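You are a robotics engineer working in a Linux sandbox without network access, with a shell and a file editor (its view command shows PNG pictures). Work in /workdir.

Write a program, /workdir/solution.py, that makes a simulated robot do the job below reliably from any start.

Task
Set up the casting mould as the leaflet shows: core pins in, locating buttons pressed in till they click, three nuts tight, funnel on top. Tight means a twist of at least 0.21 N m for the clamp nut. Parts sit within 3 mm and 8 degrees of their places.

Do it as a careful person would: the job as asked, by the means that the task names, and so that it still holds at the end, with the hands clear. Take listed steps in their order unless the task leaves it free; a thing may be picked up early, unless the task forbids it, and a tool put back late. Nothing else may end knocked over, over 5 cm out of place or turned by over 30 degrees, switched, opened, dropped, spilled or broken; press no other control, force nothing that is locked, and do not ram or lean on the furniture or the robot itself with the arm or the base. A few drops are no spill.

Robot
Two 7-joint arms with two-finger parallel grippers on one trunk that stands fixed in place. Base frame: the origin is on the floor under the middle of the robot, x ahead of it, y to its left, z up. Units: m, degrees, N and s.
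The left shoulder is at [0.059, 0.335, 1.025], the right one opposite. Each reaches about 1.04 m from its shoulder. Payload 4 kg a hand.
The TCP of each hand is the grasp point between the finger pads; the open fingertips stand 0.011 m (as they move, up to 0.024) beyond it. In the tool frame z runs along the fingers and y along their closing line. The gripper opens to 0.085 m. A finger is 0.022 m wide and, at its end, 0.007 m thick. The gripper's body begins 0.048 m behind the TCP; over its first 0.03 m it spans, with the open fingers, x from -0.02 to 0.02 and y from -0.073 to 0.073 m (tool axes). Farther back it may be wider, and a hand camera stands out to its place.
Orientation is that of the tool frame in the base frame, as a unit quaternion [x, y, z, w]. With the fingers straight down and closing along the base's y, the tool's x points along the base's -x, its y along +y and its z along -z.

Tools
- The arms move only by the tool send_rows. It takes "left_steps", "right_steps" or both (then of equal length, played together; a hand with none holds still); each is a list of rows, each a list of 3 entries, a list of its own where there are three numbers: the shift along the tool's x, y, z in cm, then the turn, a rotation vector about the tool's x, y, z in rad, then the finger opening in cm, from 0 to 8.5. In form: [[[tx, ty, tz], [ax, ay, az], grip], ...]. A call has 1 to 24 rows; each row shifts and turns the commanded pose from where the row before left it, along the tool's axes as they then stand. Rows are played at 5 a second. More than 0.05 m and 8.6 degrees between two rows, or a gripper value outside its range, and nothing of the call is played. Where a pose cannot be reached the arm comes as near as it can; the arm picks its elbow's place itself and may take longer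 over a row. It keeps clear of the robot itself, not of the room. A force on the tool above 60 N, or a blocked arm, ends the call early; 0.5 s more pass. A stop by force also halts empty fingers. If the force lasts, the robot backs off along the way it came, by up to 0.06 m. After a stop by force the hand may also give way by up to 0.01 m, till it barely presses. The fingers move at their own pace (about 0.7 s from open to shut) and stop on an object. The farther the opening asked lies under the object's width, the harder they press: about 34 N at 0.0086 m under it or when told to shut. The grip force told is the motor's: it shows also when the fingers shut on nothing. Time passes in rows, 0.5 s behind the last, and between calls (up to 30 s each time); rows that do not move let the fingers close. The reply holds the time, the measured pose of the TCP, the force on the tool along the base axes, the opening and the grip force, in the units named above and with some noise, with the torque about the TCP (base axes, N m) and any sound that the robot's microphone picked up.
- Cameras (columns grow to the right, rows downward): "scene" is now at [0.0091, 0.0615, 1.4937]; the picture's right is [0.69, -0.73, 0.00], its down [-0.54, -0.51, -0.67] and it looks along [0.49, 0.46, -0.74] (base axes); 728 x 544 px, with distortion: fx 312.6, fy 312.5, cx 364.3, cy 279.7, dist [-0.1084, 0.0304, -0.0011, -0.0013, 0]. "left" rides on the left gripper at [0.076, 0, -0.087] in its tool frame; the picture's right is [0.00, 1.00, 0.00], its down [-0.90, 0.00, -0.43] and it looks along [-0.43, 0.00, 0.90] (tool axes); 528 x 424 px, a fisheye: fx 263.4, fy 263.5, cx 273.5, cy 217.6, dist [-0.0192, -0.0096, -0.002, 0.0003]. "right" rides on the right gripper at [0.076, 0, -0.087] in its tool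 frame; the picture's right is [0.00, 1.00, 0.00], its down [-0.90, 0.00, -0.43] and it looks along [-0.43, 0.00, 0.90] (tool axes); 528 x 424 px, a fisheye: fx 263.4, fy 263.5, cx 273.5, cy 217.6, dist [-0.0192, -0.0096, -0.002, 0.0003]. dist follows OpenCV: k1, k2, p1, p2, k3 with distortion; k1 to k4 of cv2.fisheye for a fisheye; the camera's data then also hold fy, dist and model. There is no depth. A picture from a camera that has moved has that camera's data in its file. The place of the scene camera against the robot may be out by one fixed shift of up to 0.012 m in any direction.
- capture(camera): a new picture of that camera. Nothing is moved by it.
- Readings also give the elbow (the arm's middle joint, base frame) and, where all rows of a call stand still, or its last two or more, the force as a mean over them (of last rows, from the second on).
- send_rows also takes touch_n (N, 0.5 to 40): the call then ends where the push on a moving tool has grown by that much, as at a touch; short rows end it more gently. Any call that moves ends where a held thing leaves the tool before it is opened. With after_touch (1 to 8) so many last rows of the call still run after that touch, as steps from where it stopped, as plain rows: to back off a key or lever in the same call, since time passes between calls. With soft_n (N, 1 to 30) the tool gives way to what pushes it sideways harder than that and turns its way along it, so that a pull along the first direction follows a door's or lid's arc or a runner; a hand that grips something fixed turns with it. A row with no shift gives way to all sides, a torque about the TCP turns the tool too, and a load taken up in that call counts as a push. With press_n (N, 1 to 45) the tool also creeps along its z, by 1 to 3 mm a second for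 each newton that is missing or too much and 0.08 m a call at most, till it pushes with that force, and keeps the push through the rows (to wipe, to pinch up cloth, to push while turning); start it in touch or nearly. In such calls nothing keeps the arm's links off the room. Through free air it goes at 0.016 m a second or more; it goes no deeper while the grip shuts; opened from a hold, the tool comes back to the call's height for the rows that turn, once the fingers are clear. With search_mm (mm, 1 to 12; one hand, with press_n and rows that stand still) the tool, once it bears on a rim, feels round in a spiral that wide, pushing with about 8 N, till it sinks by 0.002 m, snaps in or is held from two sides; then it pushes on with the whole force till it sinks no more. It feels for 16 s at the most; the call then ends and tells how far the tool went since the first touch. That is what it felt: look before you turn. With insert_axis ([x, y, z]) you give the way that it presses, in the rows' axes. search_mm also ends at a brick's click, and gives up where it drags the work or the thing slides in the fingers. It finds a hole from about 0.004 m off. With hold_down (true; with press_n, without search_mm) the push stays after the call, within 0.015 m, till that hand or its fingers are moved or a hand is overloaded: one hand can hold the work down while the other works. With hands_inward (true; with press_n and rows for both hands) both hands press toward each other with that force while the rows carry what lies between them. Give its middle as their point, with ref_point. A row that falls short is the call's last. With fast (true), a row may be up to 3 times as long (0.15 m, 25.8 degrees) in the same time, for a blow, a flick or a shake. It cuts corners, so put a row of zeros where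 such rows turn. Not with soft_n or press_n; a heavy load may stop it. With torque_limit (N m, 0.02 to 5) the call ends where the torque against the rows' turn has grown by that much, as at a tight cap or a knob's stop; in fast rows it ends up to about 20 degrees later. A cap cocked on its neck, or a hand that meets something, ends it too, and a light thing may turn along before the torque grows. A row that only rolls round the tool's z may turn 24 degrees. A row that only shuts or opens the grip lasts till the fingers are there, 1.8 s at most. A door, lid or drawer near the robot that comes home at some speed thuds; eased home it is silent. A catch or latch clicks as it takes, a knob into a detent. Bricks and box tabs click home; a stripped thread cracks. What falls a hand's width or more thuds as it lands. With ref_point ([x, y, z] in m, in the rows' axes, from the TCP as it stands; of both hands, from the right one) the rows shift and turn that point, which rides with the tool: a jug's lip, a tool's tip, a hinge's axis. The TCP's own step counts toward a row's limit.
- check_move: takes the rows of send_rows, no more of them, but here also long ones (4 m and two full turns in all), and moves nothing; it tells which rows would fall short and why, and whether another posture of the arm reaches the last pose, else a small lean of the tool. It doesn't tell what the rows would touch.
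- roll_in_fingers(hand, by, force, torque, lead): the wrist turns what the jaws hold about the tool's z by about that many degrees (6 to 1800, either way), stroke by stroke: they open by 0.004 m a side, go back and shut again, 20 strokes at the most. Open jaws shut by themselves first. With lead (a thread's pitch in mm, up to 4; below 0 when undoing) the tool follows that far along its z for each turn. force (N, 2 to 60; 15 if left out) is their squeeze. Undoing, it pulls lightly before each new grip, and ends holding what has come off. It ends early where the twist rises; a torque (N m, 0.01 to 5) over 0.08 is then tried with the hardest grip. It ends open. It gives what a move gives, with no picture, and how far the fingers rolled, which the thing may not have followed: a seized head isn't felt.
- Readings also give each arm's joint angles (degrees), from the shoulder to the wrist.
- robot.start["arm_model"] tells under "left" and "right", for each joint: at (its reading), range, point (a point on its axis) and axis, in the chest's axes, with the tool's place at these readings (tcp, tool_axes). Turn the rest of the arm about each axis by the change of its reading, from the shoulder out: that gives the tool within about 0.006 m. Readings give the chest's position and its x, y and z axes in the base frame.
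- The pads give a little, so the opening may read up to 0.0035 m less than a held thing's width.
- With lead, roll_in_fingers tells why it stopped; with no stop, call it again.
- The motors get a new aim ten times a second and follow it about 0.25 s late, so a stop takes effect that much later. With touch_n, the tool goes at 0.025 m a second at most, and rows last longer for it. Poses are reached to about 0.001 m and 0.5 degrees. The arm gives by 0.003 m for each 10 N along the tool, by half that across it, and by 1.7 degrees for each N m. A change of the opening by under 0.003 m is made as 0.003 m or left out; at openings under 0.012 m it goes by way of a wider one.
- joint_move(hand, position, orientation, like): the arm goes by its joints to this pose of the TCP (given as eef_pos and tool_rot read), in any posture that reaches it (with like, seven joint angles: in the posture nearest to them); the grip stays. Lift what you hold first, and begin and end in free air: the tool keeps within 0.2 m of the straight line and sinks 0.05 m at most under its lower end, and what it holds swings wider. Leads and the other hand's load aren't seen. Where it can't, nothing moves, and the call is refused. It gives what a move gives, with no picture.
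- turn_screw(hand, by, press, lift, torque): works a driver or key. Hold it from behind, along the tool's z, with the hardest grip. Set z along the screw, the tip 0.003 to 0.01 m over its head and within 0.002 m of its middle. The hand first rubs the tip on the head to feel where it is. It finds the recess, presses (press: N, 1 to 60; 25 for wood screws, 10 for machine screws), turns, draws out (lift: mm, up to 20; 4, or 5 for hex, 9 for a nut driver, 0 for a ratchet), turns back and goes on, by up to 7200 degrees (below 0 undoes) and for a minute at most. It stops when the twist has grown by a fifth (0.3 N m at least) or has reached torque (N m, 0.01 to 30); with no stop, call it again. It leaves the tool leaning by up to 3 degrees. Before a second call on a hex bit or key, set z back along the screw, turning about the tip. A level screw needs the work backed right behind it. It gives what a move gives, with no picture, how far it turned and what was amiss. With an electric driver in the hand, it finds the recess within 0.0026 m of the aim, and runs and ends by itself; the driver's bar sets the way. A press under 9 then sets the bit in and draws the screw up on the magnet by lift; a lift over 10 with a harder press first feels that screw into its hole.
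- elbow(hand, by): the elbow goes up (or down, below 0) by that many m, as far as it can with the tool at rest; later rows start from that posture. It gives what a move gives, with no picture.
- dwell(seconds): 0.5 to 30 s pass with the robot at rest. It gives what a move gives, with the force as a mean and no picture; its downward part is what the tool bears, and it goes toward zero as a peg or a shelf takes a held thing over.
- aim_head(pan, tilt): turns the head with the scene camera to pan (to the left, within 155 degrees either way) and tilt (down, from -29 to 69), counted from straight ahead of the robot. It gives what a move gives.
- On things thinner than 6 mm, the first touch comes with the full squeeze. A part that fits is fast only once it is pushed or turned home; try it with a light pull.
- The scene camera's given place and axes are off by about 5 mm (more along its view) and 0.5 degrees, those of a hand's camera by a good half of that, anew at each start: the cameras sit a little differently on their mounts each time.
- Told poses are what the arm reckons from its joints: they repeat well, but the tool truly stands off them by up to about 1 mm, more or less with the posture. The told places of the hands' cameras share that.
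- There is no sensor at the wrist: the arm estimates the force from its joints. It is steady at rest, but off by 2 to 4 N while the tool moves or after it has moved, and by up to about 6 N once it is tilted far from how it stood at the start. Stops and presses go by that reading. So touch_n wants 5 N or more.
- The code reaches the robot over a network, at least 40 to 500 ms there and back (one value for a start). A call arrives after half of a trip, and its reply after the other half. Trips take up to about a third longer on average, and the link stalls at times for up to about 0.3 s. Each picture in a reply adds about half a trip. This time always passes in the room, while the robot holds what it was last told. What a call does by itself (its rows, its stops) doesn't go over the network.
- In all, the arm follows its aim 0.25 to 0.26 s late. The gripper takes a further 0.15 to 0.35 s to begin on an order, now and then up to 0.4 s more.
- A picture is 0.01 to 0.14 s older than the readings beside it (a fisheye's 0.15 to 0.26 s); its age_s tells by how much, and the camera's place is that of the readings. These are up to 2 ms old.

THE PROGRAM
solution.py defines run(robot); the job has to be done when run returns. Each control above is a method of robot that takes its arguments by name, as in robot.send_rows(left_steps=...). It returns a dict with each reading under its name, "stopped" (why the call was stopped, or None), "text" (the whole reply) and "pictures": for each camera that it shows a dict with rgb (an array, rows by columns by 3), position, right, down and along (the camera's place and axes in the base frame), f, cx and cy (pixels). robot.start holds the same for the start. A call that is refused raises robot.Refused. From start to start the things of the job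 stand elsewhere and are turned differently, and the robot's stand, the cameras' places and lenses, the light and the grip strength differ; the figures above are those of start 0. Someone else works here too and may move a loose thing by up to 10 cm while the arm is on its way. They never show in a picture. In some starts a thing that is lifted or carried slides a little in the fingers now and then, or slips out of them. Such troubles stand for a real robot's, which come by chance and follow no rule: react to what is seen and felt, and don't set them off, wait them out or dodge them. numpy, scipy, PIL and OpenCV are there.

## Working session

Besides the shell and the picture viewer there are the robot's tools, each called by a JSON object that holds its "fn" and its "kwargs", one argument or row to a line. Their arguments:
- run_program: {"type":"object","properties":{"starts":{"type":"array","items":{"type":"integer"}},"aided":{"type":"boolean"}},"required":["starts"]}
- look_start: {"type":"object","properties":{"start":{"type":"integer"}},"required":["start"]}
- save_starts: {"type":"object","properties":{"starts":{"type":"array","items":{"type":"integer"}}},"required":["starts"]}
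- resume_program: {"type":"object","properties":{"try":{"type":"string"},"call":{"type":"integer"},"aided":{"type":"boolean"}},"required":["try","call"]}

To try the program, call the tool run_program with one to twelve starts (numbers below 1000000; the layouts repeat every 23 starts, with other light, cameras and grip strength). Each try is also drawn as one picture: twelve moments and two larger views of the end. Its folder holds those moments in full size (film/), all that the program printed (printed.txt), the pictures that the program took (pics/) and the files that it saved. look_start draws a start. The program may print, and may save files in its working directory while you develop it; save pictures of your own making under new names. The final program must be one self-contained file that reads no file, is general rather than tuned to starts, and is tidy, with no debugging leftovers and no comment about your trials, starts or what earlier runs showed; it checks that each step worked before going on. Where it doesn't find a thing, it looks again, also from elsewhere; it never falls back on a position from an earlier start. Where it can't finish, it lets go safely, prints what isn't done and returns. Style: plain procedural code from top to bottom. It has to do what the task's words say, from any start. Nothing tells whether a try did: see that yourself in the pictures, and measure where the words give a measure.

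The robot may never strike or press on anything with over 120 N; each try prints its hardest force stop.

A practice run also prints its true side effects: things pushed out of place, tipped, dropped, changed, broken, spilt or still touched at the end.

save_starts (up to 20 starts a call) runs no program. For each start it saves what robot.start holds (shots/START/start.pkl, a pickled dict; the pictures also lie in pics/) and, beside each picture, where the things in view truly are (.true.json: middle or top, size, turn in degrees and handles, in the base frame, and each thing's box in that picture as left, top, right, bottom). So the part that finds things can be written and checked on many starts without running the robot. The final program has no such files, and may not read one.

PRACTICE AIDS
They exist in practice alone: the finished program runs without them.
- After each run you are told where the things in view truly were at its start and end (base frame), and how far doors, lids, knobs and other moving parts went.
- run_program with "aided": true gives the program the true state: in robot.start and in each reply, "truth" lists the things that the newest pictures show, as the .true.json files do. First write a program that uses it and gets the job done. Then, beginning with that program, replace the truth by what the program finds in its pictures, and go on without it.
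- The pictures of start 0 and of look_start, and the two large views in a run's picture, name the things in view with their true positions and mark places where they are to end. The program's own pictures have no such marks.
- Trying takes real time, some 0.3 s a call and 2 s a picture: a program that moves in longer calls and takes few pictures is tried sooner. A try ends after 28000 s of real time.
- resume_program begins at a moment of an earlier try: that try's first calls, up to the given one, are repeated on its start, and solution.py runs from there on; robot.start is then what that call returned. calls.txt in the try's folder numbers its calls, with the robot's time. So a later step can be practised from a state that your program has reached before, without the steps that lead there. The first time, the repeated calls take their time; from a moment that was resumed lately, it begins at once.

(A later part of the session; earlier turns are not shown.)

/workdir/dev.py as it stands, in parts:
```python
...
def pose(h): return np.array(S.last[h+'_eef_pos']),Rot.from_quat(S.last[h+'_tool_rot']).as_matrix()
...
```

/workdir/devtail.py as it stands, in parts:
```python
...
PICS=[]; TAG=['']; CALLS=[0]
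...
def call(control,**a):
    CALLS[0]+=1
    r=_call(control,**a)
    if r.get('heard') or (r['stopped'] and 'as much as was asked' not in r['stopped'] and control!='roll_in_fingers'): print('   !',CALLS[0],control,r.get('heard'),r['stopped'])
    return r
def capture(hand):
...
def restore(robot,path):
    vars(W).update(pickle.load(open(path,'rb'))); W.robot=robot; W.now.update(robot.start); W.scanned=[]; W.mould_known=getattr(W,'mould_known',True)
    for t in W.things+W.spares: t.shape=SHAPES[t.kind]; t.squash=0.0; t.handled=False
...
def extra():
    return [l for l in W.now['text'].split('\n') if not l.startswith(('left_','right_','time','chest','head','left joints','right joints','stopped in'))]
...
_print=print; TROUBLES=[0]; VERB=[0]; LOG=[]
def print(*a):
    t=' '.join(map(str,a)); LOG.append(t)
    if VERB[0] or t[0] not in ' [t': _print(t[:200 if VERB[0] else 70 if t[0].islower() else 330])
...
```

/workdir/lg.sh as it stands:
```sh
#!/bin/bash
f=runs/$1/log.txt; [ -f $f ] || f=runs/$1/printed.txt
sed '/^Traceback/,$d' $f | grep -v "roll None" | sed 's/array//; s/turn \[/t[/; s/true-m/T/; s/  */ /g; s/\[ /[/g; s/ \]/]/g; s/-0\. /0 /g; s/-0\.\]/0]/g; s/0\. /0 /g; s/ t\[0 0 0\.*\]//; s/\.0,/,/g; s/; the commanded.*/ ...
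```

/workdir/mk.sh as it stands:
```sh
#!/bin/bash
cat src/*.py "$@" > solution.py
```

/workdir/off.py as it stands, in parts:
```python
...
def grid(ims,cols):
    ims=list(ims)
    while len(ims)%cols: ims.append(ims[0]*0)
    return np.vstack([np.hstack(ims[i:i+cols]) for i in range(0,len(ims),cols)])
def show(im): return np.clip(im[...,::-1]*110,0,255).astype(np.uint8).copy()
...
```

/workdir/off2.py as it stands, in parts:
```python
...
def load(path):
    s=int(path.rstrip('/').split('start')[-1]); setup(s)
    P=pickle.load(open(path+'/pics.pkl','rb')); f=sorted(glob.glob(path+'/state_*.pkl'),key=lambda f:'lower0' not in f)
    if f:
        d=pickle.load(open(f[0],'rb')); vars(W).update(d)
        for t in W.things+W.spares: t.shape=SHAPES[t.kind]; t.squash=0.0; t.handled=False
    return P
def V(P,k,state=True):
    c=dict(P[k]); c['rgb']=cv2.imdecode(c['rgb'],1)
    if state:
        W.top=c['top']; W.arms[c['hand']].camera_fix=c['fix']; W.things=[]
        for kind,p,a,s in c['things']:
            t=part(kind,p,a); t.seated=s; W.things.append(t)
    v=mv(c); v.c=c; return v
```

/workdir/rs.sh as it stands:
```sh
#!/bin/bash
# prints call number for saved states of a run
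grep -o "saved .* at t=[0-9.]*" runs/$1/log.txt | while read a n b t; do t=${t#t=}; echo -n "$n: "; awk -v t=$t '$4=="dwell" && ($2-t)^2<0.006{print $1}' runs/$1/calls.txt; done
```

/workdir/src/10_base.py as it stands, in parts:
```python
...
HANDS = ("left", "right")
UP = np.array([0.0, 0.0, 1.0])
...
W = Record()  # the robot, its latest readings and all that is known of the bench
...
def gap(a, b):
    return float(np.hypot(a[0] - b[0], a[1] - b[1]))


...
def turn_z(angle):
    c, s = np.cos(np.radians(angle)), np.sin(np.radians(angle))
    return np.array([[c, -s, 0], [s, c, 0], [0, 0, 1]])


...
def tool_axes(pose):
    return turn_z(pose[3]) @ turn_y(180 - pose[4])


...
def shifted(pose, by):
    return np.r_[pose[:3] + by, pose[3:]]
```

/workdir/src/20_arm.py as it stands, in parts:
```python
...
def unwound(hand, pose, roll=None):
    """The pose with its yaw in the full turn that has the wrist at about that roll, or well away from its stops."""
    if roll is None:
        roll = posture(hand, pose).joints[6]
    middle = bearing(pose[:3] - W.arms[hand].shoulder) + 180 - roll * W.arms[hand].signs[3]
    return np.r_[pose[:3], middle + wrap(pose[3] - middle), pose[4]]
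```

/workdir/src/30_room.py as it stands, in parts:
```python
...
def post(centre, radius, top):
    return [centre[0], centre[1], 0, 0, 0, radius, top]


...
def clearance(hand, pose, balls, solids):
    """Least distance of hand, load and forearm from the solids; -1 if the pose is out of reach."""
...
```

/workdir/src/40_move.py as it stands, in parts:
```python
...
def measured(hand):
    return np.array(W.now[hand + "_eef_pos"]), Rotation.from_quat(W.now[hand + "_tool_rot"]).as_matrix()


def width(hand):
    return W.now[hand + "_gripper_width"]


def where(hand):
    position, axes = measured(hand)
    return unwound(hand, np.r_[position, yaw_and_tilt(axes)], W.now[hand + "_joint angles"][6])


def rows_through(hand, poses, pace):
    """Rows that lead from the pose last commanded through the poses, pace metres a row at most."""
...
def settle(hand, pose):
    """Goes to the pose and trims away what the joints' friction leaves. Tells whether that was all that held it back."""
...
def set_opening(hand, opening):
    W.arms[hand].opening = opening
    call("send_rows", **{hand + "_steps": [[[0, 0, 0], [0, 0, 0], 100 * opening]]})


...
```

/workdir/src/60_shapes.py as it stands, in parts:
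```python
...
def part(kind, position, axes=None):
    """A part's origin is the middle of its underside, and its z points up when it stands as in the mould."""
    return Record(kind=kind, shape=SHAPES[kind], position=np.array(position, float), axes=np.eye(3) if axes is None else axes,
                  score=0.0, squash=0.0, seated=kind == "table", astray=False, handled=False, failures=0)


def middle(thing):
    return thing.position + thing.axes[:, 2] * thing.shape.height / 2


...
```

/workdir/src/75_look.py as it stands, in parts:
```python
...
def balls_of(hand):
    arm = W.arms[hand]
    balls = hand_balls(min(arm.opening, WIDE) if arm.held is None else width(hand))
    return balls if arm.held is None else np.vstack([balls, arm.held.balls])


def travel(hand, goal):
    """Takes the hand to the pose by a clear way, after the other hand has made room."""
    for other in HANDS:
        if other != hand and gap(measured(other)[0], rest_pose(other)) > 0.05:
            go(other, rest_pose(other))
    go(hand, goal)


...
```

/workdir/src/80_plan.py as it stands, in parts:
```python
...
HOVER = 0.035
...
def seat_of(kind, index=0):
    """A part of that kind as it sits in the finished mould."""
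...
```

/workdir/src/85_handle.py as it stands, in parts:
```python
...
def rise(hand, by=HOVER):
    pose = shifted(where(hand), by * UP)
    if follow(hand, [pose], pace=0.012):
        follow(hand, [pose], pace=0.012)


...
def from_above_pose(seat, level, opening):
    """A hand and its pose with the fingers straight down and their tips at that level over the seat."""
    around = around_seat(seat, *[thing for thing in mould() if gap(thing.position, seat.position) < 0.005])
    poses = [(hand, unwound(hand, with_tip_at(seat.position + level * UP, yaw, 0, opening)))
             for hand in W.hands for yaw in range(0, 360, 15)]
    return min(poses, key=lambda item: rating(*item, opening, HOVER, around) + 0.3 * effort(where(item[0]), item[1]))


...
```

```bash
cd /workdir; ./lg.sh 053_start72 "saved button0" "no loose" | grep -v "elbow\|mould" | head -60; grep -n thud runs/053_start72/log.txt
```

```text
[saved button0 at t=673.80]
 ! 313 dwell thud, thud None
 p54 plan button 0.49 [576.2 -253. 876.7] L-119 ('stand', 'right', [0, 24, -90, 0.0], 240, '1.1') T [0.8 1. 0.3] yaw -119.0 tilt 90 t=683
 p55 hover button 0.49 [0 0 0.] T [0.8 1. 0.3] yaw -119.0 tilt 90 
 p55 felt -2.0
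 p55 hand button 0.49 [-0.4 0.2 0] T [1.2 0.8 0.3] yaw -119.0 tilt 90 w13.3
 p55 way r 581 -243 917 y241 t24 > 616 -224 937 y241 t24 > 688 -255 937 y240 t-66 > 702 -282 937 y240 t-66 > 716 -309 917 y240 t-66 > 650 -3
 p57 plan button 0.33 [660.6 -356.2 880.] ('seat', 'right', [150, 0, 0, 0.0], 315, '0.2') T [-0.6 -0.8 0.] yaw -99.0 t=743
 p58 hover button 0.33 [0 0 0.] T [-0.6 -0.8 0.] yaw -99.0 
 p58 hand button 0.33 [0.4 0.7 0.] T [-1. -1.5 0.] yaw -99.0 w13.3
 p58 way r 661 -355 924 y151 t-0 > 698 -314 924 y151 t-0 > 695 -276 969 y151 t-0 > 692 -238 924 y151 t-0 > 692 -238 924 y315 t-0 > 652 -242 
 p59 over button 0.33 [0.6 0 12.7] t[-0.4 0.3 -150.7] 
 p59 down 4.2 [([-2.1, 1.2, -2.5])]
 ! 371 snap stopped in row 8 (right hand): touch
 p60 sits button 0.53 [1. 0.5 -1.] T [-1. -0.2 1.] yaw 64.0 
[saved button1 at t=821.00]
 p62 plan button 0.42 [523.9 -198.4 876.7] L37 ('stand', 'right', [0, 24, -90, 0.0], 260, '1.5') T [0.1 -0.6 0.3] yaw 41.0 tilt 90 t=838
 p63 hover button 0.42 [0 0 0.] T [0.1 -0.6 0.3] yaw 41.0 tilt 90 
 p63 felt -1.9
 p63 hand button 0.42 [-0.1 0.2 0] T [0.2 -0.7 0.3] yaw 41.0 tilt 90 w13.3
 p63 way r 514 -205 917 y37 t24 > 551 -274 941 y260 t24 > 551 -274 911 y260 t-66 t=866.2
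 p65 plan button 0.44 [555.8 -252.6 880.] ('seat', 'right', [120, 0, 0, 0.0], 255, '0.2') T [-0.8 -0.4 0.] yaw -98.0 t=913
 p66 hover button 0.44 [0 0 0.] T [-0.8 -0.4 0.] yaw -98.0 
 p66 hand button 0.44 [-0.4 -0.2 0.] T [-0.4 -0.2 0.] yaw -98.0 w13.3
 p66 way r 555 -253 924 y120 t0 > 600 -161 969 y120 t0 > 629 -100 947 y255 t0 t=934.6
 p67 over button 0.44 [-0.5 0.2 13.1] t[-0.1 0.1 -179.8] 
 ! 442 snap stopped in row 11 (right hand): touch
 p67 down -0.3 [([-0.8, 2. , -2.7])]
 p68 sits button 0.59 [-0.5 0 -1.] T [0.5 0.5 1.] yaw 36.0 
[saved button2 at t=973.30]
button 3: no loose button was where it had been seen
71:   ! 313 dwell thud, thud None
```

```bash
cd /workdir; ./lg.sh 053_start72 "saved pin2" "saved button0" | head -30; grep "way" runs/053_start72/log.txt | sed -n 3,5p;  sed -n '285,314p' runs/053_start72/calls.txt | tr '\n' ';'; ls runs/053_start72 runs/053_start72/film; cat off2.py | head -30
```

```text
[saved pin2 at t=603.90]
 p48 elbow q3 -11 [-0.4 1.7 -0.6] t=615.5
 p49 plan pin 0.72 [420.6 -100.3 882.2] ('seat', 'right', [225, 0, 0, 0.0], 135, '0.0') T [0.4 0.3 -0.2] yaw -109.0 t=617
 p50 hover pin 0.72 [0 0 0.] T [0.4 0.3 -0.2] yaw -109.0 
 p50 hand pin 0.72 [-0.4 0.4 0.] T [0.8 -0.1 -0.2] yaw -109.0 w12.9
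 p50 way r 420 -100 925 y225 t-0 > 510 -91 945 y225 t-0 > 586 -120 970 y225 t-0 > 609 -172 950 y135 t-0 t=637.4
 p51 mould lower 0.73 [-0.2 -0.7 0] t[0 0 -0.1] T [0.7 0.1 -0.2] yaw -15.0 
 p51 over pin 0.72 [0.3 0.7 15.1] t[-0.3 -0.1 -44.8] 
 p51 down -0.7 [([-0.6, 1.6, -0.9])]
 p52 sits pin 0.58 [1. -0.5 1.] T [-0.1 0.2 -1.2] yaw 160.0 
[saved button0 at t=673.80]
  p34 way r 620 109 918 y261 t-10 > 684 -23 938 y261 t-10 > 692 -69 963 y261 t-10 > 623 -136 1055 y105 t-10 > 661 -123 985 y105 t-10 t=431.5
  p40 way r 534 -240 926 y120 t-0 > 605 -173 971 y120 t-0 > 653 -128 950 y75 t-0 t=506.6
  p45 way r 457 -143 926 y165 t-0 > 511 -130 926 y165 t-0 > 547 -100 956 y165 t-0 > 593 -112 950 y60 t-0 t=568.0
285 628.0 s send_rows;286 629.5 s send_rows;287 631.0 s send_rows;288 632.6 s send_rows;289 634.1 s send_rows;290 635.7 s send_rows;291 637.4 s send_rows;292 640.3 s send_rows;293 642.8 s send_rows;294 647.9 s send_rows;295 649.4 s dwell;296 649.8 s capture;297 651.6 s send_rows;298 653.1 s send_rows;299 654.7 s send_rows;300 656.2 s send_rows;301 657.8 s send_rows;302 661.1 s send_rows;303 662.8 s send_rows;304 664.8 s send_rows;305 668.3 s send_rows;306 670.2 s send_rows;307 671.6 s dwell;308 672.1 s capture;309 673.8 s dwell;310 675.8 s send_rows;311 677.2 s dwell;312 677.7 s capture;313 681.4 s send_rows;314 682.8 s dwell;runs/053_start72:
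calls.txt
film
film.png
log.txt
pics
pics.pkl
printed.txt
solution.py
state_button0.pkl
state_button1.pkl
state_button2.pkl
state_lower0.pkl
state_pin0.pkl
state_pin1.pkl
state_pin2.pkl

runs/053_start72/film:
00_0s.png
01_47s.png
02_98s.png
03_145s.png
04_236s.png
05_369s.png
06_513s.png
07_782s.png
08_923s.png
09_1080s.png
10_1334s.png
11_1519s.png
from off import *
def load(path):
    s=int(path.rstrip('/').split('start')[-1]); setup(s)
    P=pickle.load(open(path+'/pics.pkl','rb')); f=sorted(glob.glob(path+'/state_*.pkl'),key=lambda f:'lower0' not in f)
    if f:
        d=pickle.load(open(f[0],'rb')); vars(W).update(d)
        for t in W.things+W.spares: t.shape=SHAPES[t.kind]; t.squash=0.0; t.handled=False
    return P
def V(P,k,state=True):
    c=dict(P[k]); c['rgb']=cv2.imdecode(c['rgb'],1)
    if state:
        W.top=c['top']; W.arms[c['hand']].camera_fix=c['fix']; W.things=[]
        for kind,p,a,s in c['things']:
            t=part(kind,p,a); t.seated=s; W.things.append(t)
    v=mv(c); v.c=c; return v
```

```bash
cd /workdir; python - <<'EOF'
from off2 import *
P=load('runs/053_start72')
ims=[]
for k in range(47,55):
    c=P[k]; print(k,c['tag'],c['hand'],c['pose']*[1e3,1e3,1e3,1,1],'t=%.1f'%c['time'],[(t['centre'],t['yaw'],t['tilt']) for t in c['truth'] if 'button' in t['name']])
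print([(k,middle(part(k,p,a))*1000) for k,p,a,s in P[53]['things'] if k=='button'])
for k in (49,52,53,54):
    v=V(P,k); ims.append(show(v.rgb))
cv2.imwrite('v/a.png',grid(ims,2))
b=W.bench; print((np.array([.486,-.173,.87])-b.centre)@turn_z(b.yaw),b.half)
EOF
```

```text
47 install/find_in_seat/look_at/look right [593.4  -29.4  923.5   89.6   19.71] t=601.8 [([0.524, -0.199, 0.877], 41.0, 90), ([0.577, -0.252, 0.877], -119.0, 90), ([0.486, -0.173, 0.877], 83.0, 90)]
48 seek/confirm/look_at/look right [441.6  -24.3  917.4   74.9   29.78] t=609.4 [([0.524, -0.199, 0.877], 41.0, 90), ([0.577, -0.252, 0.877], -119.0, 90), ([0.486, -0.173, 0.877], 83.0, 90)]
49 seek/confirm/look_at/look right [345.8  -78.8  916.8  164.64  30.07] t=616.9 [([0.524, -0.199, 0.877], 41.0, 90), ([0.577, -0.252, 0.877], -119.0, 90), ([0.486, -0.173, 0.877], 83.0, 90)]
50 install/install/put_in/pick right [420.   -99.1  940.3  224.56   0.3 ] t=622.6 [([0.524, -0.199, 0.877], 41.0, 90), ([0.577, -0.252, 0.877], -119.0, 90), ([0.486, -0.173, 0.877], 83.0, 90)]
51 install/install/put_in/lower_into_seat right [ 609.1  -173.1   949.4   134.97   -0.32] t=649.4 [([0.524, -0.199, 0.877], 41.0, 90), ([0.577, -0.252, 0.877], -119.0, 90), ([0.486, -0.173, 0.877], 83.0, 90)]
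52 install/find_in_seat/look_at/look right [ 537.9  -213.6   924.9   209.99   20.12] t=671.6 [([0.524, -0.199, 0.877], 41.0, 90), ([0.577, -0.252, 0.877], -119.0, 90), ([0.486, -0.173, 0.877], 83.0, 90)]
53 seek/confirm/look_at/look right [ 509.   -290.6   911.7   210.01   30.12] t=677.2 [([0.524, -0.199, 0.877], 41.0, 90), ([0.577, -0.252, 0.877], -119.0, 90), ([0.486, -0.173, 0.877], 83.0, 90)]
54 seek/confirm/look_at/look right [ 525.6  -201.2   925.6   134.81   40.36] t=682.8 [([0.524, -0.199, 0.877], 41.0, 90), ([0.577, -0.252, 0.877], -119.0, 90), ([0.391, -0.311, 0.007], 51.0, 90)]
[('button', array([ 487.76, -171.23,  876.68])), ('button', array([ 524.04, -196.97,  876.68])), ('button', array([ 576.02, -251.82,  876.68]))]
[ 0.26 -0.14 -0.  ] [0.3 0.3]
```

View /workdir/v/a.png

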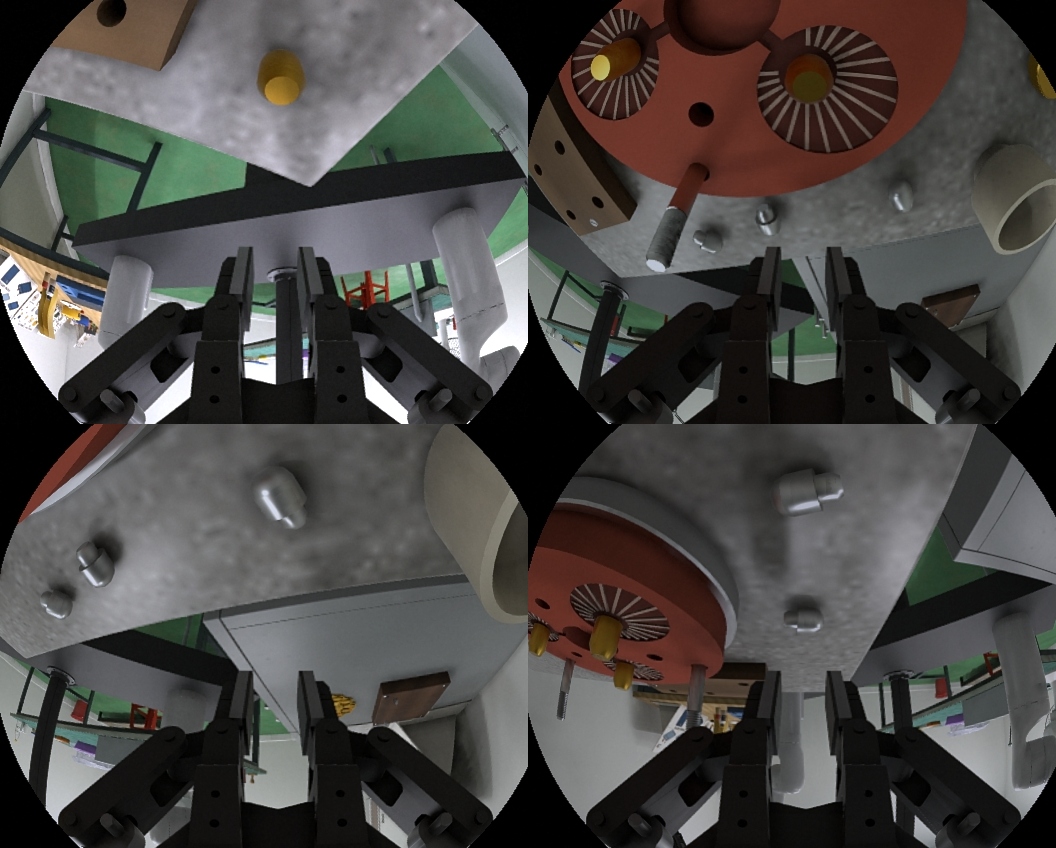

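```bash
cd /workdir; cat > e25.py <<'EOF'
def _run(robot):
    restore(robot,'/workdir/runs/053_start72/state_button0.pkl'); VERB[0]=1
    h='right'; W.arms[h].command=measured(h); W.arms[h].opening=width(h)
    a=where(h); b=unwound(h,np.array([.5256,-.2012,.9256,134.81,40.36]))
    for s in np.linspace(0,1,7)[1:].tolist()+[1,1]:
        p=a+s*(b-a); rows=rows_through(h,[p],0.04); r=call('send_rows',right_steps=rows); W.arms[h].command=(p[:3],tool_axes(p))
        o=robot.capture(camera='scene'); o2=robot.capture(camera=h)
        B={tuple(t['centre']):t for t in o['truth']+o2['truth'] if 'button' in t['name']}
        c=clearance(h,where(h),balls_of(h),[post([.486,-.173],.011,.883)])
        print('S%.2f t=%.1f'%(s,W.now['time']),'clear %.0f'%(c*1000),r['right_contact_force'],[(t['centre'],t['yaw']) for t in B.values() if t['centre'][0]<.52 or t['centre'][0]>.58 or t['centre'][1]>-.19],r.get('heard'))
EOF
./mk.sh devtail.py e25.py
```

```text
(no output)
```

{"fn": "resume_program", "kwargs": {
  "try": "053_start72",
  "call": 312,
  "aided": true
}}

```text
start 72: the program ran to its end; ended at 699 s after 24 calls; force stops 0; side effects: mould lock2 on the floor; picture: runs/054_start72/film.png
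truly, at the start (base frame, m): mould table middle [0.619, -0.138, 0.907], turned -135.0 degrees; lower mould half middle [0.668, 0.053, 0.878], turned -115.0 degrees; core pin middle [0.421, -0.1, 0.882], turned -109.0 degrees; core pin middle [0.534, -0.24, 0.882], turned 147.0 degrees; core pin middle [0.459, -0.142, 0.882], turned -40.0 degrees; upper mould half middle [0.801, -0.065, 0.878], turned -150.0 degrees; clamp plate middle [0.844, 0.147, 0.874], turned -32.0 degrees; pouring funnel middle [0.626, -0.295, 0.893], turned -136.0 degrees; locating button middle [0.524, -0.199, 0.877], turned 41.0 degrees; locating button middle [0.577, -0.252, 0.877], turned -119.0 degrees; locating button middle [0.486, -0.173, 0.877], turned 83.0 degrees; clamp nut middle [0.692, -0.267, 0.877], turned -99.0 degrees; clamp nut middle [0.715, -0.354, 0.877], turned -141.0 degrees; clamp nut middle [0.781, -0.41, 0.877], turned 64.0 degrees; fan setting middle [0.305, -0.517, 0.807], turned -135.0 degrees
truly, at the end (base frame, m): mould table middle [0.619, -0.138, 0.907], turned -135.0 degrees; lower mould half middle [0.619, -0.138, 0.892], turned -15.0 degrees; core pin middle [0.61, -0.173, 0.903], turned 160.0 degrees; core pin middle [0.653, -0.128, 0.903], turned 102.0 degrees; core pin middle [0.593, -0.113, 0.903], turned -145.0 degrees; upper mould half middle [0.801, -0.065, 0.878], turned -150.0 degrees; clamp plate middle [0.844, 0.147, 0.874], turned -32.0 degrees; pouring funnel middle [0.626, -0.295, 0.893], turned -136.0 degrees; locating button middle [0.524, -0.199, 0.877], turned 41.0 degrees; locating button middle [0.577, -0.252, 0.877], turned -119.0 degrees; locating button middle [0.391, -0.311, 0.007], turned 51.0 degrees; clamp nut middle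 [0.692, -0.267, 0.877], turned -99.0 degrees; clamp nut middle [0.715, -0.354, 0.877], turned -141.0 degrees; clamp nut middle [0.781, -0.41, 0.877], turned 64.0 degrees; top drawer middle [0.723, -0.044, 0.738], slid to 0.0 (shut 0.0, open 0.445); fan setting middle [0.305, -0.517, 0.807], turned -135.0 degrees
truly, parts that move: top drawer slides from 0 (shut) to 445 (open) mm: 0 at the start, 0 to 0 on the way, 0 at the end; second drawer slides from 0 (shut) to 445 (open) mm: 0 at the start, 0 to 0 on the way, 0 at the end
S0.17 t=679.2 clear 70 [-0.9, 1.2, 0.4] [([0.486, -0.173, 0.877], 83.0)] None
S0.33 t=681.9 clear 60 [-0.7, 0.4, -0.8] [([0.486, -0.173, 0.877], 83.0)] None
S0.50 t=684.6 clear 48 [-1.4, 0.9, 0.2] [([0.486, -0.173, 0.877], 83.0)] None
S0.67 t=687.2 clear 38 [-0.3, 1.6, 0.1] [([0.486, -0.173, 0.877], 83.0)] None
S0.83 t=689.9 clear 34 [-0.4, 1.4, 0.1] [([0.486, -0.173, 0.877], 83.0)] None
S1.00 t=692.6 clear 33 [-1.5, 0.8, 1.0] [([0.385, -0.155, 0.749], -110.0), ([0.38, -0.181, 0.019], 19.0)] None
S1.00 t=695.0 clear 33 [-1.5, 0.9, 0.9] [([0.391, -0.311, 0.007], 51.0)] None
S1.00 t=697.5 clear 33 [-1.6, 0.9, 0.8] [([0.391, -0.311, 0.007], 51.0)] None
```

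```bash
cd /workdir; ./mk.sh devtail.py; ./lg.sh 053_start72 "saved button2" | grep -v elbow | tail; ./lg.sh 053_start80 "saved button0" "saved button1" | grep -v "elbow\|mould" | cut -c1-170; ./lg.sh 053_start80 "saved nut0" "saved nut1" | grep -v "elbow\|mould" | cut -c1-170
```

```text
[saved button2 at t=973.30]
button 3: no loose button was where it had been seen
button 3: no loose button was where it had been seen
button 3: no loose button was where it had been seen
 p124 plan button 0.33 [465.2 -88.2 880.] L154 None T [164.8 -11.8 23.] yaw 36.0 t=1518
button 3: no hand can take the button
[saved button0 at t=535.20]
 p43 plan button 0.40 [417.8 -122.6 876.5] L-139 ('stand', 'left', [0, 24, -90, 0.0], 200, '0.9') T [0.2 0.6 0.5] yaw -138.0 tilt 90 t=550
 p44 hover button 0.40 [0 0 0.] T [0.2 0.6 0.5] yaw -138.0 tilt 90 
 p44 felt -1.3
 p44 hand button 0.40 [0.2 -0.3 0.] T [0 0.9 0.5] yaw -138.0 tilt 90 w13.2
 p44 way l 427 -115 917 y221 t24 > 427 -115 917 y221 t-66 > 440 -170 911 y200 t-66 t=586.2
 p46 plan button 0.44 [458.9 -162.9 879.8] ('seat', 'right', [60, 0, 0, 0.0], 135, '0.2') T [0.1 -0.1 0.2] yaw -161.0 t=624
 p47 hover button 0.44 [0 0 0.] T [0.1 -0.1 0.2] yaw -161.0 
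 p47 trim [0 -0.8 -2.] [-0.2 -0.2 -0.2]
 p47 hand button 0.44 [-0.1 0 0] T [0.1 -0.1 0.2] yaw -161.0 w12.8
 ! 298 None stopped in row 4 (right hand): the held thing left the tool
button 1: the button slipped out of the fingers
 p52 plan button 0.34 [468.2 -163.7 876.5] L136 ('lay', 'right', [0, 0, 0, 0.0], 120, '0.7') T [-0.2 -0.3 0.5] yaw -134.0 tilt 90 t=681
 p53 hover button 0.34 [0 0 0.] T [-0.2 -0.3 0.5] yaw -134.0 tilt 90 
 p53 felt -1.2
 p53 hand button 0.34 [0.3 0.3 0] T [-0.5 -0.6 0.5] yaw -134.0 tilt 90 w13.2
 p53 way r 470 -165 914 y136 t0 > 574 -271 914 y136 t0 > 625 -255 915 y120 t0 t=704.3
 p55 plan button 0.42 [626.5 -252.6 876.5] L120 ('stand', 'right', [0, 24, -90, 0.0], 260, '0.9') T [0.5 -0.4 0.5] yaw -150.0 tilt 90 t=728
 p56 hover button 0.42 [0 0 0.] T [0.5 -0.4 0.5] yaw -150.0 tilt 90 
 p56 felt -1.1
 p56 hand button 0.42 [0.1 0 0] T [0.4 -0.5 0.5] yaw -150.0 tilt 90 w12.8
 p56 way r 632 -262 917 y120 t24 > 632 -262 917 y260 t-66 > 561 -273 911 y260 t-66 t=749.9
 p58 plan button 0.41 [564.4 -252.2 879.8] ('seat', 'right', [45, 0, 0, 0.0], 315, '0.2') T [0.6 0.2 0.2] yaw -85.0 t=788
 p59 hover button 0.41 [0 0 0.] T [0.6 0.2 0.2] yaw -85.0 
 p59 hand button 0.41 [-0.2 0.2 0.] T [0.8 0 0.2] yaw -85.0 w12.8
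 p59 way r 564 -252 925 y45 t0 > 663 -236 925 y45 t0 > 621 -236 925 y315 t-0 > 582 -172 978 y315 t-0 > 620 -161 948 y315 t-0 t=814.8
 p60 over button 0.41 [-0.6 -0.1 12.8] t[0.2 0.1 -39.5] 
 p60 down 1.4 [([-0.6, -0.7, -0.8])]
 ! 395 snap stopped in row 6 (right hand): touch
 p61 sits button 0.47 [0.5 0 -1.] T [-0.3 -0.5 1.2] yaw -178.0 
[saved button1 at t=867.00]
[saved nut0 at t=1459.70]
 p99 plan nut 0.70 [635.1 -321.5 877.] ('seat', 'right', [45, 0, 0, 0.0], 135, '0.0') T [-0.1 -0.5 0] yaw 172.0 t=1464
 p100 hover nut 0.61 [0.5 0.4 0] T [-0.6 -0.9 0] yaw 172.0 
 p100 hand nut 0.61 [0.5 -0.5 0.] T [-1.1 -0.5 0] yaw 172.0 w29.6
 p100 way r 637 -321 916 y45 t0 > 725 -207 936 y45 t0 > 725 -207 936 y135 t0 > 635 -180 1014 y135 t0 > 635 -180 984 y135 t0 t=1487.8
 ! 706 None stopped in row 7 (right hand): the held thing left the tool
nut 1: the nut slipped out of the fingers
 p101 sits nut -0.00 [0.5 1. 17.] T [52.6 -61.5 -71.] yaw -161.0 
 p102 sits nut -0.00 [1. 1. 17.] T [52.1 -61.5 -71.] yaw -161.0 
 p105 plan nut 0.60 [712.2 -262.6 884.8] L119 None T [0.8 -1.4 -0.8] yaw 31.0 tilt 90 t=1518
 p107 hover nut 0.64 [0.9 -0.8 0] T [-0.8 -1.2 0] yaw -161.0 
 p107 hand nut 0.64 [-0.4 -0.4 0.] T [-0.4 -0.8 0] yaw -161.0 w27.6
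 p107 way r 688 -241 916 y315 t0 > 624 -268 916 y320 t0 t=1553.1
 p108 plan nut 0.68 [624.6 -268.9 877.] ('seat', 'right', [60, 0, 0, 0.0], 135, '0.0') T [-0.6 -1.1 0] yaw -152.0 t=1567
 p109 hover nut 0.62 [-0.7 0.2 0] T [0.1 -1.4 0] yaw -152.0 
 p109 hand nut 0.62 [0.1 0 0.] T [0 -1.3 0] yaw -152.0 w28.0
 p109 way r 624 -269 916 y60 t0 > 672 -203 916 y135 t0 > 672 -203 960 y135 t0 > 635 -181 1014 y135 t0 > 635 -181 984 y135 t0 t=1597.6
 p110 over nut 0.62 [0.1 0 25.7] t[0 0.1 125.3] 
 p110 down 6.5 [([-0.3, -0.2, 0.2])]
 p111 sits nut 0.70 [0 0 11.] T [0.3 -0.5 -4.] yaw -66.0 
 p111 roll tight
[saved nut1 at t=1850.60]
```

```bash
cd /workdir; grep -n "tilt 180" runs/05*/log.txt | cut -c1-230 | head; ./lg.sh 051_start16 "saved nut0" | grep -v "elbow\|mould\|way\|felt" | cut -c1-150 | head -50
```

```text
runs/051_start16/log.txt:205:  p124 plan nut 0.74 [ 686.8 -308.7  876.6] L28 ('lay', 'right', [195.0, -66.0, 90.0, 0.0], 280, '1.0') true-m [ 1.2 -1.3  0.4] yaw -132.0 tilt 180 t=1331
runs/051_start16/log.txt:207:  p125 hover nut 0.61 [1.7 0.9 0. ] turn [-0.  0. -0.] true-m [-0.5 -2.2  0.4] yaw -132.0 tilt 180 
runs/051_start16/log.txt:209:  p125 hand nut 0.61 [ 0. -0.  0.] turn [0. 0. 0.] true-m [-0.5 -2.1  0.4] yaw -132.0 tilt 180 sq-0.0 w29.6
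[saved nut0 at t=1284.70]
 p117 plan nut 0.69 [664.9 -335.3 876.6] ('seat', 'right', [45, 0, 0, 0.0], 135, '0.0') T [1.1 -0.7 0.4] yaw -50.0 t=1288
 p118 hover nut 0.63 [-0.2 -0.1 0] T [1.4 -0.6 0.4] yaw -50.0 
 p118 hand nut 0.63 [-0.7 0.7 0] T [2.1 -1.3 0.4] yaw -50.0 w30.0
Injected nut f0.68 [624.1 -200.1 980.4 130.4 -0.2] call 772
nut 1: injected slip
 p119 sits nut -0.00 [-1. 1. 19.] T [63. -17.9 -72.6] yaw -132.0 
 p120 sits nut -0.00 [-1. 1. 19.] T [63. -17.9 -72.6] yaw -132.0 
 p124 plan nut 0.74 [686.8 -308.7 876.6] L28 ('lay', 'right', [195, -66, 90, 0.0], 280, '1.0') T [1.2 -1.3 0.4] yaw -132.0 tilt 180 t=1331
 p125 hover nut 0.61 [1.7 0.9 0.] T [-0.5 -2.2 0.4] yaw -132.0 tilt 180 
 p125 hand nut 0.61 [0 0 0.] T [-0.5 -2.1 0.4] yaw -132.0 tilt 180 w29.6
 p126 plan nut 0.65 [624.6 -268.6 884.4] L101 ('stand', 'right', [0, 24, -90, 0.0], 240, '0.8') T [0.4 -0.4 -0.4] yaw -170.0 tilt 90 t=1379
 p127 hover nut 0.57 [-1.1 -0.2 0] T [1.4 -0.1 -0.4] yaw -170.0 tilt 90 
 p127 hand nut 0.57 [-0.6 -0.1 0] T [2. 0 -0.4] yaw -170.0 tilt 90 w27.5
 p128 plan nut 0.69 [658.9 -345.6 876.6] ('seat', 'right', [45, 0, 0, 0.0], 135, '0.0') T [1.1 -0.4 0.4] yaw -98.0 t=1424
 p129 hover nut 0.61 [-0.7 0.5 0] T [1.8 -0.9 0.4] yaw -98.0 
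 p129 hand nut 0.61 [0.2 -0.2 0.] T [1.6 -0.7 0.4] yaw -98.0 w29.6
 p130 over nut 0.61 [-0.1 -0.2 25.7] t[0.1 0.4 135.2] 
 p130 down 7.8 [([-0.1, -0.4, 1.9])]
 p131 sits nut 0.70 [-0.5 0 9.] T [1.4 0.8 -1.6] yaw -9.0 
 p131 roll tight
[saved nut1 at t=1675.50]
 p133 plan nut 0.76 [722.4 -199. 876.6] ('seat', 'right', [330, 0, 0, 0.0], 75, '0.2') T [1.6 -1. 0.4] yaw -132.0 t=1691
 p134 hover nut 0.64 [1. -0.2 0] T [0.6 -0.8 0.4] yaw -132.0 
 p134 hand nut 0.64 [-0.1 -0.2 0] T [0.7 -0.6 0.4] yaw -132.0 w29.2
 p135 trim [-0.2 -0.9 -2.5] [0.3 -0.1 -0.1]
 p135 over nut 0.64 [0.1 0.1 25.9] t[-0.2 -0.2 150.1] 
 p135 down 6.9 [([0.3, -1.9, 1.7])]
 p136 sits nut 0.71 [-0.5 -1. 8.] T [1. 0.7 -0.6] yaw -29.0 
 p136 roll tight
[saved nut2 at t=1958.70]
 p137 plan nut 0.69 [713. -297.1 876.6] ('seat', 'right', [60, 0, 0, 0.0], 195, '0.0') T [1. -0.9 0.4] yaw -17.0 t=1963
 p138 hover nut 0.64 [0.2 0.1 0] T [0.8 -1.1 0.4] yaw -17.0 
 p138 hand nut 0.64 [0.1 -0.1 0.] T [0.7 -1. 0.4] yaw -17.0 w29.2
 p139 trim [-0.7 -1.2 -1.8] [-0.1 -0.6 0.]
 p139 over nut 0.64 [-0.3 0.4 26.2] t[-0.3 -0.1 179.8] 
 p139 down 7.4 [([1.5, -1.4, 0.9])]
 p140 sits nut 0.70 [0.5 0 8.] T [0.9 0.3 -0.6] yaw 119.0 
 p140 trim [0.6 2. 0.7] [-0.4 0.7 -0.1]
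 p140 roll tight
[saved funnel0 at t=2212.00]
 p141 plan funnel 0.86 [413.4 -111.4 892.6] ('seat', 'right', [210, 0, 0, 0.0], 75, '0.1') T [0.6 1.4 0.4] yaw 68.0 t=2215
 p142 hover funnel 0.74 [0.1 0.1 0.] T [0.6 1.2 0.4] yaw 68.0 
 p142 hand funnel 0.74 [-0.1 0.2 0] T [0.6 1.1 0.4] yaw 68.0 w53.6
 p143 over funnel 0.74 [0.2 -0.3 19.9] t[-0.1 0 -89.7] 
 p143 down -0.2 [([2.2, -2.2, 2.7])]
 p144 sits funnel 0.86 [-0.5 0.5 -1.] T [1. -0.5 1.4] yaw -67.0 
```

```bash
cd /workdir; ./rs.sh 053_start81 | tail -2; cat > e26.py <<'EOF'
def _run(robot):
    restore(robot,'/workdir/runs/053_start81/state_funnel0.pkl'); VERB[0]=0
    for h in HANDS: W.arms[h].command=measured(h)
    def yaws(h):
        capture(h); return [(t['centre'],t['yaw']) for t in PICS[-1]['truth'] if 'nut' in t['name']]
    for i in range(3):
        nut=seat_of('nut',i); hand,pose=from_above_pose(nut,0.005,0.044); W.arms[hand].opening=0.044
        travel(hand,shifted(pose,HOVER*UP)); settle(hand,pose)
        near=lambda: min(yaws(hand),key=lambda x:gap(x[0],nut.position))
        print('Nut',i,near())
        for tq in (0.21,0.25):
            r=call('roll_in_fingers',hand=hand,by=90,force=15,torque=tq,lead=1.25); W.arms[hand].command=measured(hand)
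            print('  R',tq,[l[:150] for l in extra()],near()); _print(LOG[-1]); settle(hand,pose)
        rise(hand)
EOF
./mk.sh devtail.py e26.py
```

```text
nut2: 758
funnel0: 818
```

{"fn": "resume_program", "kwargs": {
  "try": "053_start81",
  "call": 818,
  "aided": true
}}

```text
start 81: the program ran to its end; ended at 2113 s after 57 calls; force stops 0; side effects: none; picture: runs/055_start81/film.png
truly, at the start (base frame, m): mould table middle [0.619, -0.138, 0.907], turned -135.0 degrees; lower mould half middle [0.668, 0.053, 0.878], turned -115.0 degrees; core pin middle [0.859, 0.181, 0.882], turned 154.0 degrees; core pin middle [0.467, -0.11, 0.882], turned 69.0 degrees; core pin middle [0.609, -0.301, 0.882], turned 63.0 degrees; upper mould half middle [0.801, -0.065, 0.878], turned -150.0 degrees; clamp plate middle [0.771, 0.165, 0.874], turned -135.0 degrees; pouring funnel middle [0.677, -0.248, 0.893], turned -125.0 degrees; locating button middle [0.42, -0.068, 0.877], turned 112.0 degrees; locating button middle [0.584, -0.261, 0.877], turned 38.0 degrees; locating button middle [0.467, 0.003, 0.877], turned -116.0 degrees; clamp nut middle [0.749, -0.332, 0.877], turned -65.0 degrees; clamp nut middle [0.694, -0.348, 0.877], turned 138.0 degrees; clamp nut middle [0.487, -0.183, 0.877], turned -25.0 degrees; fan setting middle [0.305, -0.517, 0.807], turned -135.0 degrees
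truly, at the end (base frame, m): mould table middle [0.619, -0.138, 0.907], turned -135.0 degrees; lower mould half middle [0.619, -0.138, 0.892], turned 105.0 degrees; core pin middle [0.653, -0.129, 0.903], turned 8.0 degrees; core pin middle [0.61, -0.173, 0.903], turned 9.0 degrees; core pin middle [0.593, -0.112, 0.903], turned 33.0 degrees; upper mould half middle [0.618, -0.138, 0.908], turned 105.0 degrees; clamp plate middle [0.622, -0.125, 0.92], turned -15.0 degrees; pouring funnel middle [0.677, -0.248, 0.893], turned -125.0 degrees; locating button middle [0.581, -0.148, 0.903], turned -100.0 degrees; locating button middle [0.647, -0.166, 0.903], turned -160.0 degrees; locating button middle [0.629, -0.1, 0.903], turned 81.0 degrees; clamp nut middle [0.664, -0.183, 0.931], turned 151.0 degrees; clamp nut middle [0.557, -0.154, 0.931], turned -102.0 degrees; clamp nut middle [0.635, -0.076, 0.931], turned -38.0 degrees; top drawer middle [0.723, -0.044, 0.738], slid to 0.0 (shut 0.0, open 0.445); leaflet middle [0.955, -0.177, 1.003], turned -135.0 degrees
truly, parts that move: top drawer slides from 0 (shut) to 445 (open) mm: 0 at the start, 0 to 0 on the way, 0 at the end; second drawer slides from 0 (shut) to 445 (open) mm: 0 at the start, 0 to 0 on the way, 0 at the end
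Nut 0 ([0.664, -0.183, 0.931], 151.0)
  R 0.21 ['fingers rolled: 1.0', 'strokes: 2', 'stopped: the twist at the wrist rose to the torque asked for'] ([0.664, -0.183, 0.931], 151.0)
  R 0.25 ['fingers rolled: 2.0', 'strokes: 2', 'stopped: the twist at the wrist rose to the torque asked for'] ([0.664, -0.183, 0.931], 151.0)
Nut 1 ([0.635, -0.076, 0.931], -22.0)
  R 0.21 ['fingers rolled: 1.0', 'strokes: 2', 'stopped: the twist at the wrist rose to the torque asked for'] ([0.635, -0.076, 0.931], -36.0)
  R 0.25 ['fingers rolled: 1.0', 'strokes: 2', 'stopped: the twist at the wrist rose to the torque asked for'] ([0.635, -0.076, 0.931], -38.0)
Nut 2 ([0.557, -0.154, 0.931], -90.0)
  R 0.21 ['fingers rolled: 0.0', 'strokes: 2', 'stopped: the twist at the wrist rose to the torque asked for'] ([0.557, -0.154, 0.931], -99.0)
  R 0.25 ['fingers rolled: 2.0', 'strokes: 2', 'stopped: the twist at the wrist rose to the torque asked for'] ([0.557, -0.154, 0.931], -102.0)
```

```bash
cd /workdir; cat > e26.py <<'EOF'
def _run(robot):
    restore(robot,'/workdir/runs/053_start81/state_funnel0.pkl'); VERB[0]=0
    for h in HANDS: W.arms[h].command=measured(h)
    def yaws(h):
        o=robot.capture(camera=h); return [(t['centre'],t['yaw']) for t in o['truth'] if 'nut' in t['name']]
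    for i in range(3):
        nut=seat_of('nut',i); hand,pose=from_above_pose(nut,0.005,0.044); W.arms[hand].opening=0.044
        travel(hand,shifted(pose,HOVER*UP)); settle(hand,pose)
        near=lambda: min(yaws(hand),key=lambda x:gap(x[0],nut.position))[1]
        tq=lambda: call('dwell',seconds=1.0)[hand+'_torque'][2]
        out='Nut %d open: yaw %.0f hand %.1f T%.3f'%(i,near(),where(hand)[3],tq())
        set_opening(hand,0); out+=' | shut: %.0f w%.1f T%.3f |'%(near(),width(hand)*1000,tq()); _print(out); out=''
        for k in range(14):
            call('send_rows',**{hand+'_steps':[[[0,0,0],[0,0,np.radians(0.5)],0]]*3})
            out+=' (%.1f %.0f %.2f)'%(where(hand)[3]-pose[3],near(),tq())
        _print(out)
        W.arms[hand].command=measured(hand); set_opening(hand,0.044); _print('   after',near(),tq()); rise(hand)
EOF
./mk.sh devtail.py e26.py
```

```text
(no output)
```

{"fn": "resume_program", "kwargs": {
  "try": "053_start81",
  "call": 818,
  "aided": true
}}

```text
start 81: the program ran to its end; ended at 2169 s after 171 calls; force stops 0; side effects: none; picture: runs/056_start81/film.png
truly, at the start (base frame, m): mould table middle [0.619, -0.138, 0.907], turned -135.0 degrees; lower mould half middle [0.668, 0.053, 0.878], turned -115.0 degrees; core pin middle [0.859, 0.181, 0.882], turned 154.0 degrees; core pin middle [0.467, -0.11, 0.882], turned 69.0 degrees; core pin middle [0.609, -0.301, 0.882], turned 63.0 degrees; upper mould half middle [0.801, -0.065, 0.878], turned -150.0 degrees; clamp plate middle [0.771, 0.165, 0.874], turned -135.0 degrees; pouring funnel middle [0.677, -0.248, 0.893], turned -125.0 degrees; locating button middle [0.42, -0.068, 0.877], turned 112.0 degrees; locating button middle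 [0.584, -0.261, 0.877], turned 38.0 degrees; locating button middle [0.467, 0.003, 0.877], turned -116.0 degrees; clamp nut middle [0.749, -0.332, 0.877], turned -65.0 degrees; clamp nut middle [0.694, -0.348, 0.877], turned 138.0 degrees; clamp nut middle [0.487, -0.183, 0.877], turned -25.0 degrees; fan setting middle [0.305, -0.517, 0.807], turned -135.0 degrees
truly, at the end (base frame, m): mould table middle [0.619, -0.138, 0.907], turned -135.0 degrees; lower mould half middle [0.619, -0.138, 0.892], turned 105.0 degrees; core pin middle [0.653, -0.129, 0.903], turned 8.0 degrees; core pin middle [0.609, -0.173, 0.903], turned 9.0 degrees; core pin middle [0.594, -0.112, 0.903], turned 33.0 degrees; upper mould half middle [0.618, -0.138, 0.908], turned 105.0 degrees; clamp plate middle [0.622, -0.126, 0.92], turned -15.0 degrees; pouring funnel middle [0.677, -0.248, 0.893], turned -125.0 degrees; clamp nut middle [0.664, -0.184, 0.931], turned 147.0 degrees; clamp nut middle [0.557, -0.154, 0.931], turned -109.0 degrees; clamp nut middle [0.636, -0.076, 0.931], turned -37.0 degrees; top drawer middle [0.723, -0.044, 0.738], slid to 0.0 (shut 0.0, open 0.445); leaflet middle [0.955, -0.177, 1.003], turned -135.0 degrees; second drawer middle [0.723, -0.044, 0.592], slid to 0.0 (shut 0.0, open 0.445)
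truly, parts that move: top drawer slides from 0 (shut) to 445 (open) mm: 0 at the start, 0 to 0 on the way, 0 at the end; second drawer slides from 0 (shut) to 445 (open) mm: 0 at the start, 0 to 0 on the way, 0 at the end
Nut 0 open: yaw 151 hand 135.0 T0.000 | shut: 151 w28.9 T-0.050 |
 (-1.3 151 -0.18) (-2.8 151 -0.24) (-4.4 151 -0.26) (-5.6 151 0.11) (-6.4 151 0.09) (-8.0 151 0.18) (-9.4 150 0.13) (-10.7 150 0.03) (-12.1 149 0.34) (-13.6 148 0.32) (-15.7 148 0.12) (-17.2 147 0.21) (-18.3 147 0.26) (-19.8 147 0.22)
   after 147.0 -0.03
Nut 1 open: yaw -22 hand 75.1 T-0.100 | shut: -22 w29.6 T-0.100 |
 (-1.2 -24 -0.02) (-2.6 -25 -0.02) (-4.0 -27 0.03) (-5.7 -28 0.00) (-7.0 -30 -0.03) (-8.3 -31 0.03) (-9.9 -32 0.04) (-11.6 -34 0.15) (-12.7 -34 0.07) (-14.4 -35 0.11) (-15.7 -36 0.07) (-17.8 -36 0.00) (-18.5 -37 0.10) (-20.4 -37 0.11)
   after -37.0 -0.08
Nut 2 open: yaw -90 hand 195.2 T-0.050 | shut: -90 w28.9 T-0.020 |
 (-1.3 -92 0.06) (-2.4 -93 0.17) (-4.0 -95 0.07) (-5.6 -97 0.02) (-6.9 -98 0.21) (-8.2 -100 0.17) (-9.6 -102 0.37) (-11.0 -102 0.29) (-12.8 -104 0.15) (-14.0 -105 0.20) (-15.5 -106 0.08) (-16.9 -107 0.18) (-18.6 -108 0.30) (-20.0 -108 0.17)
   after -109.0 -0.07
```

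```bash
cd /workdir; cat > e26.py <<'EOF'
def _run(robot):
    restore(robot,'/workdir/runs/053_start81/state_funnel0.pkl'); VERB[0]=0
    for h in HANDS: W.arms[h].command=measured(h)
    def nuts(h):
        o=robot.capture(camera=h); return [t for t in o['truth'] if 'nut' in t['name']]
    def turn(deg,n,**o): return call('send_rows',**{hand+'_steps':[[[0,0,0],[0,0,np.radians(deg)/n],100*W.arms[hand].opening]]*n},**o)
    for i in (1,2):
        nut=seat_of('nut',i); hand,pose=from_above_pose(nut,0.005,0.044); W.arms[hand].opening=0.044
        travel(hand,shifted(pose,HOVER*UP)); settle(hand,pose)
        near=lambda: min(nuts(hand),key=lambda x:gap(x['centre'],nut.position))
        if i==1: _print(near())
        turn(-60,6); _print('free',' '.join('%.2f'%turn(6,3)[hand+'_torque'][2] for k in range(10)))
        for rep in range(2):
            set_opening(hand,0); turn(-60,8); _print('loosened',near()['yaw'],'w%.1f F%.1f'%(width(hand)*1000,W.now[hand+'_grip_force'])); set_opening(hand,0.044)
            if rep==0: turn(60,6)
        set_opening(hand,0); out=''
        for k in range(25):
            r=turn(6,3); out+=' (%.0f %.0f %.2f)'%(where(hand)[3]-pose[3],near()['yaw'],r[hand+'_torque'][2])
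        _print(out); set_opening(hand,0.044); turn(-90,9); W.arms[hand].command=measured(hand); settle(hand,pose)
        for tq in (0.3,0.4,0.5,0.8):
            r=call('roll_in_fingers',hand=hand,by=90,force=15,torque=tq,lead=1.25); W.arms[hand].command=measured(hand)
            _print('  R',tq,[l[:150] for l in extra()],near()['yaw'],'t=%.0f'%W.now['time']); settle(hand,pose)
        rise(hand)
EOF
./mk.sh devtail.py e26.py
```

```text
(no output)
```

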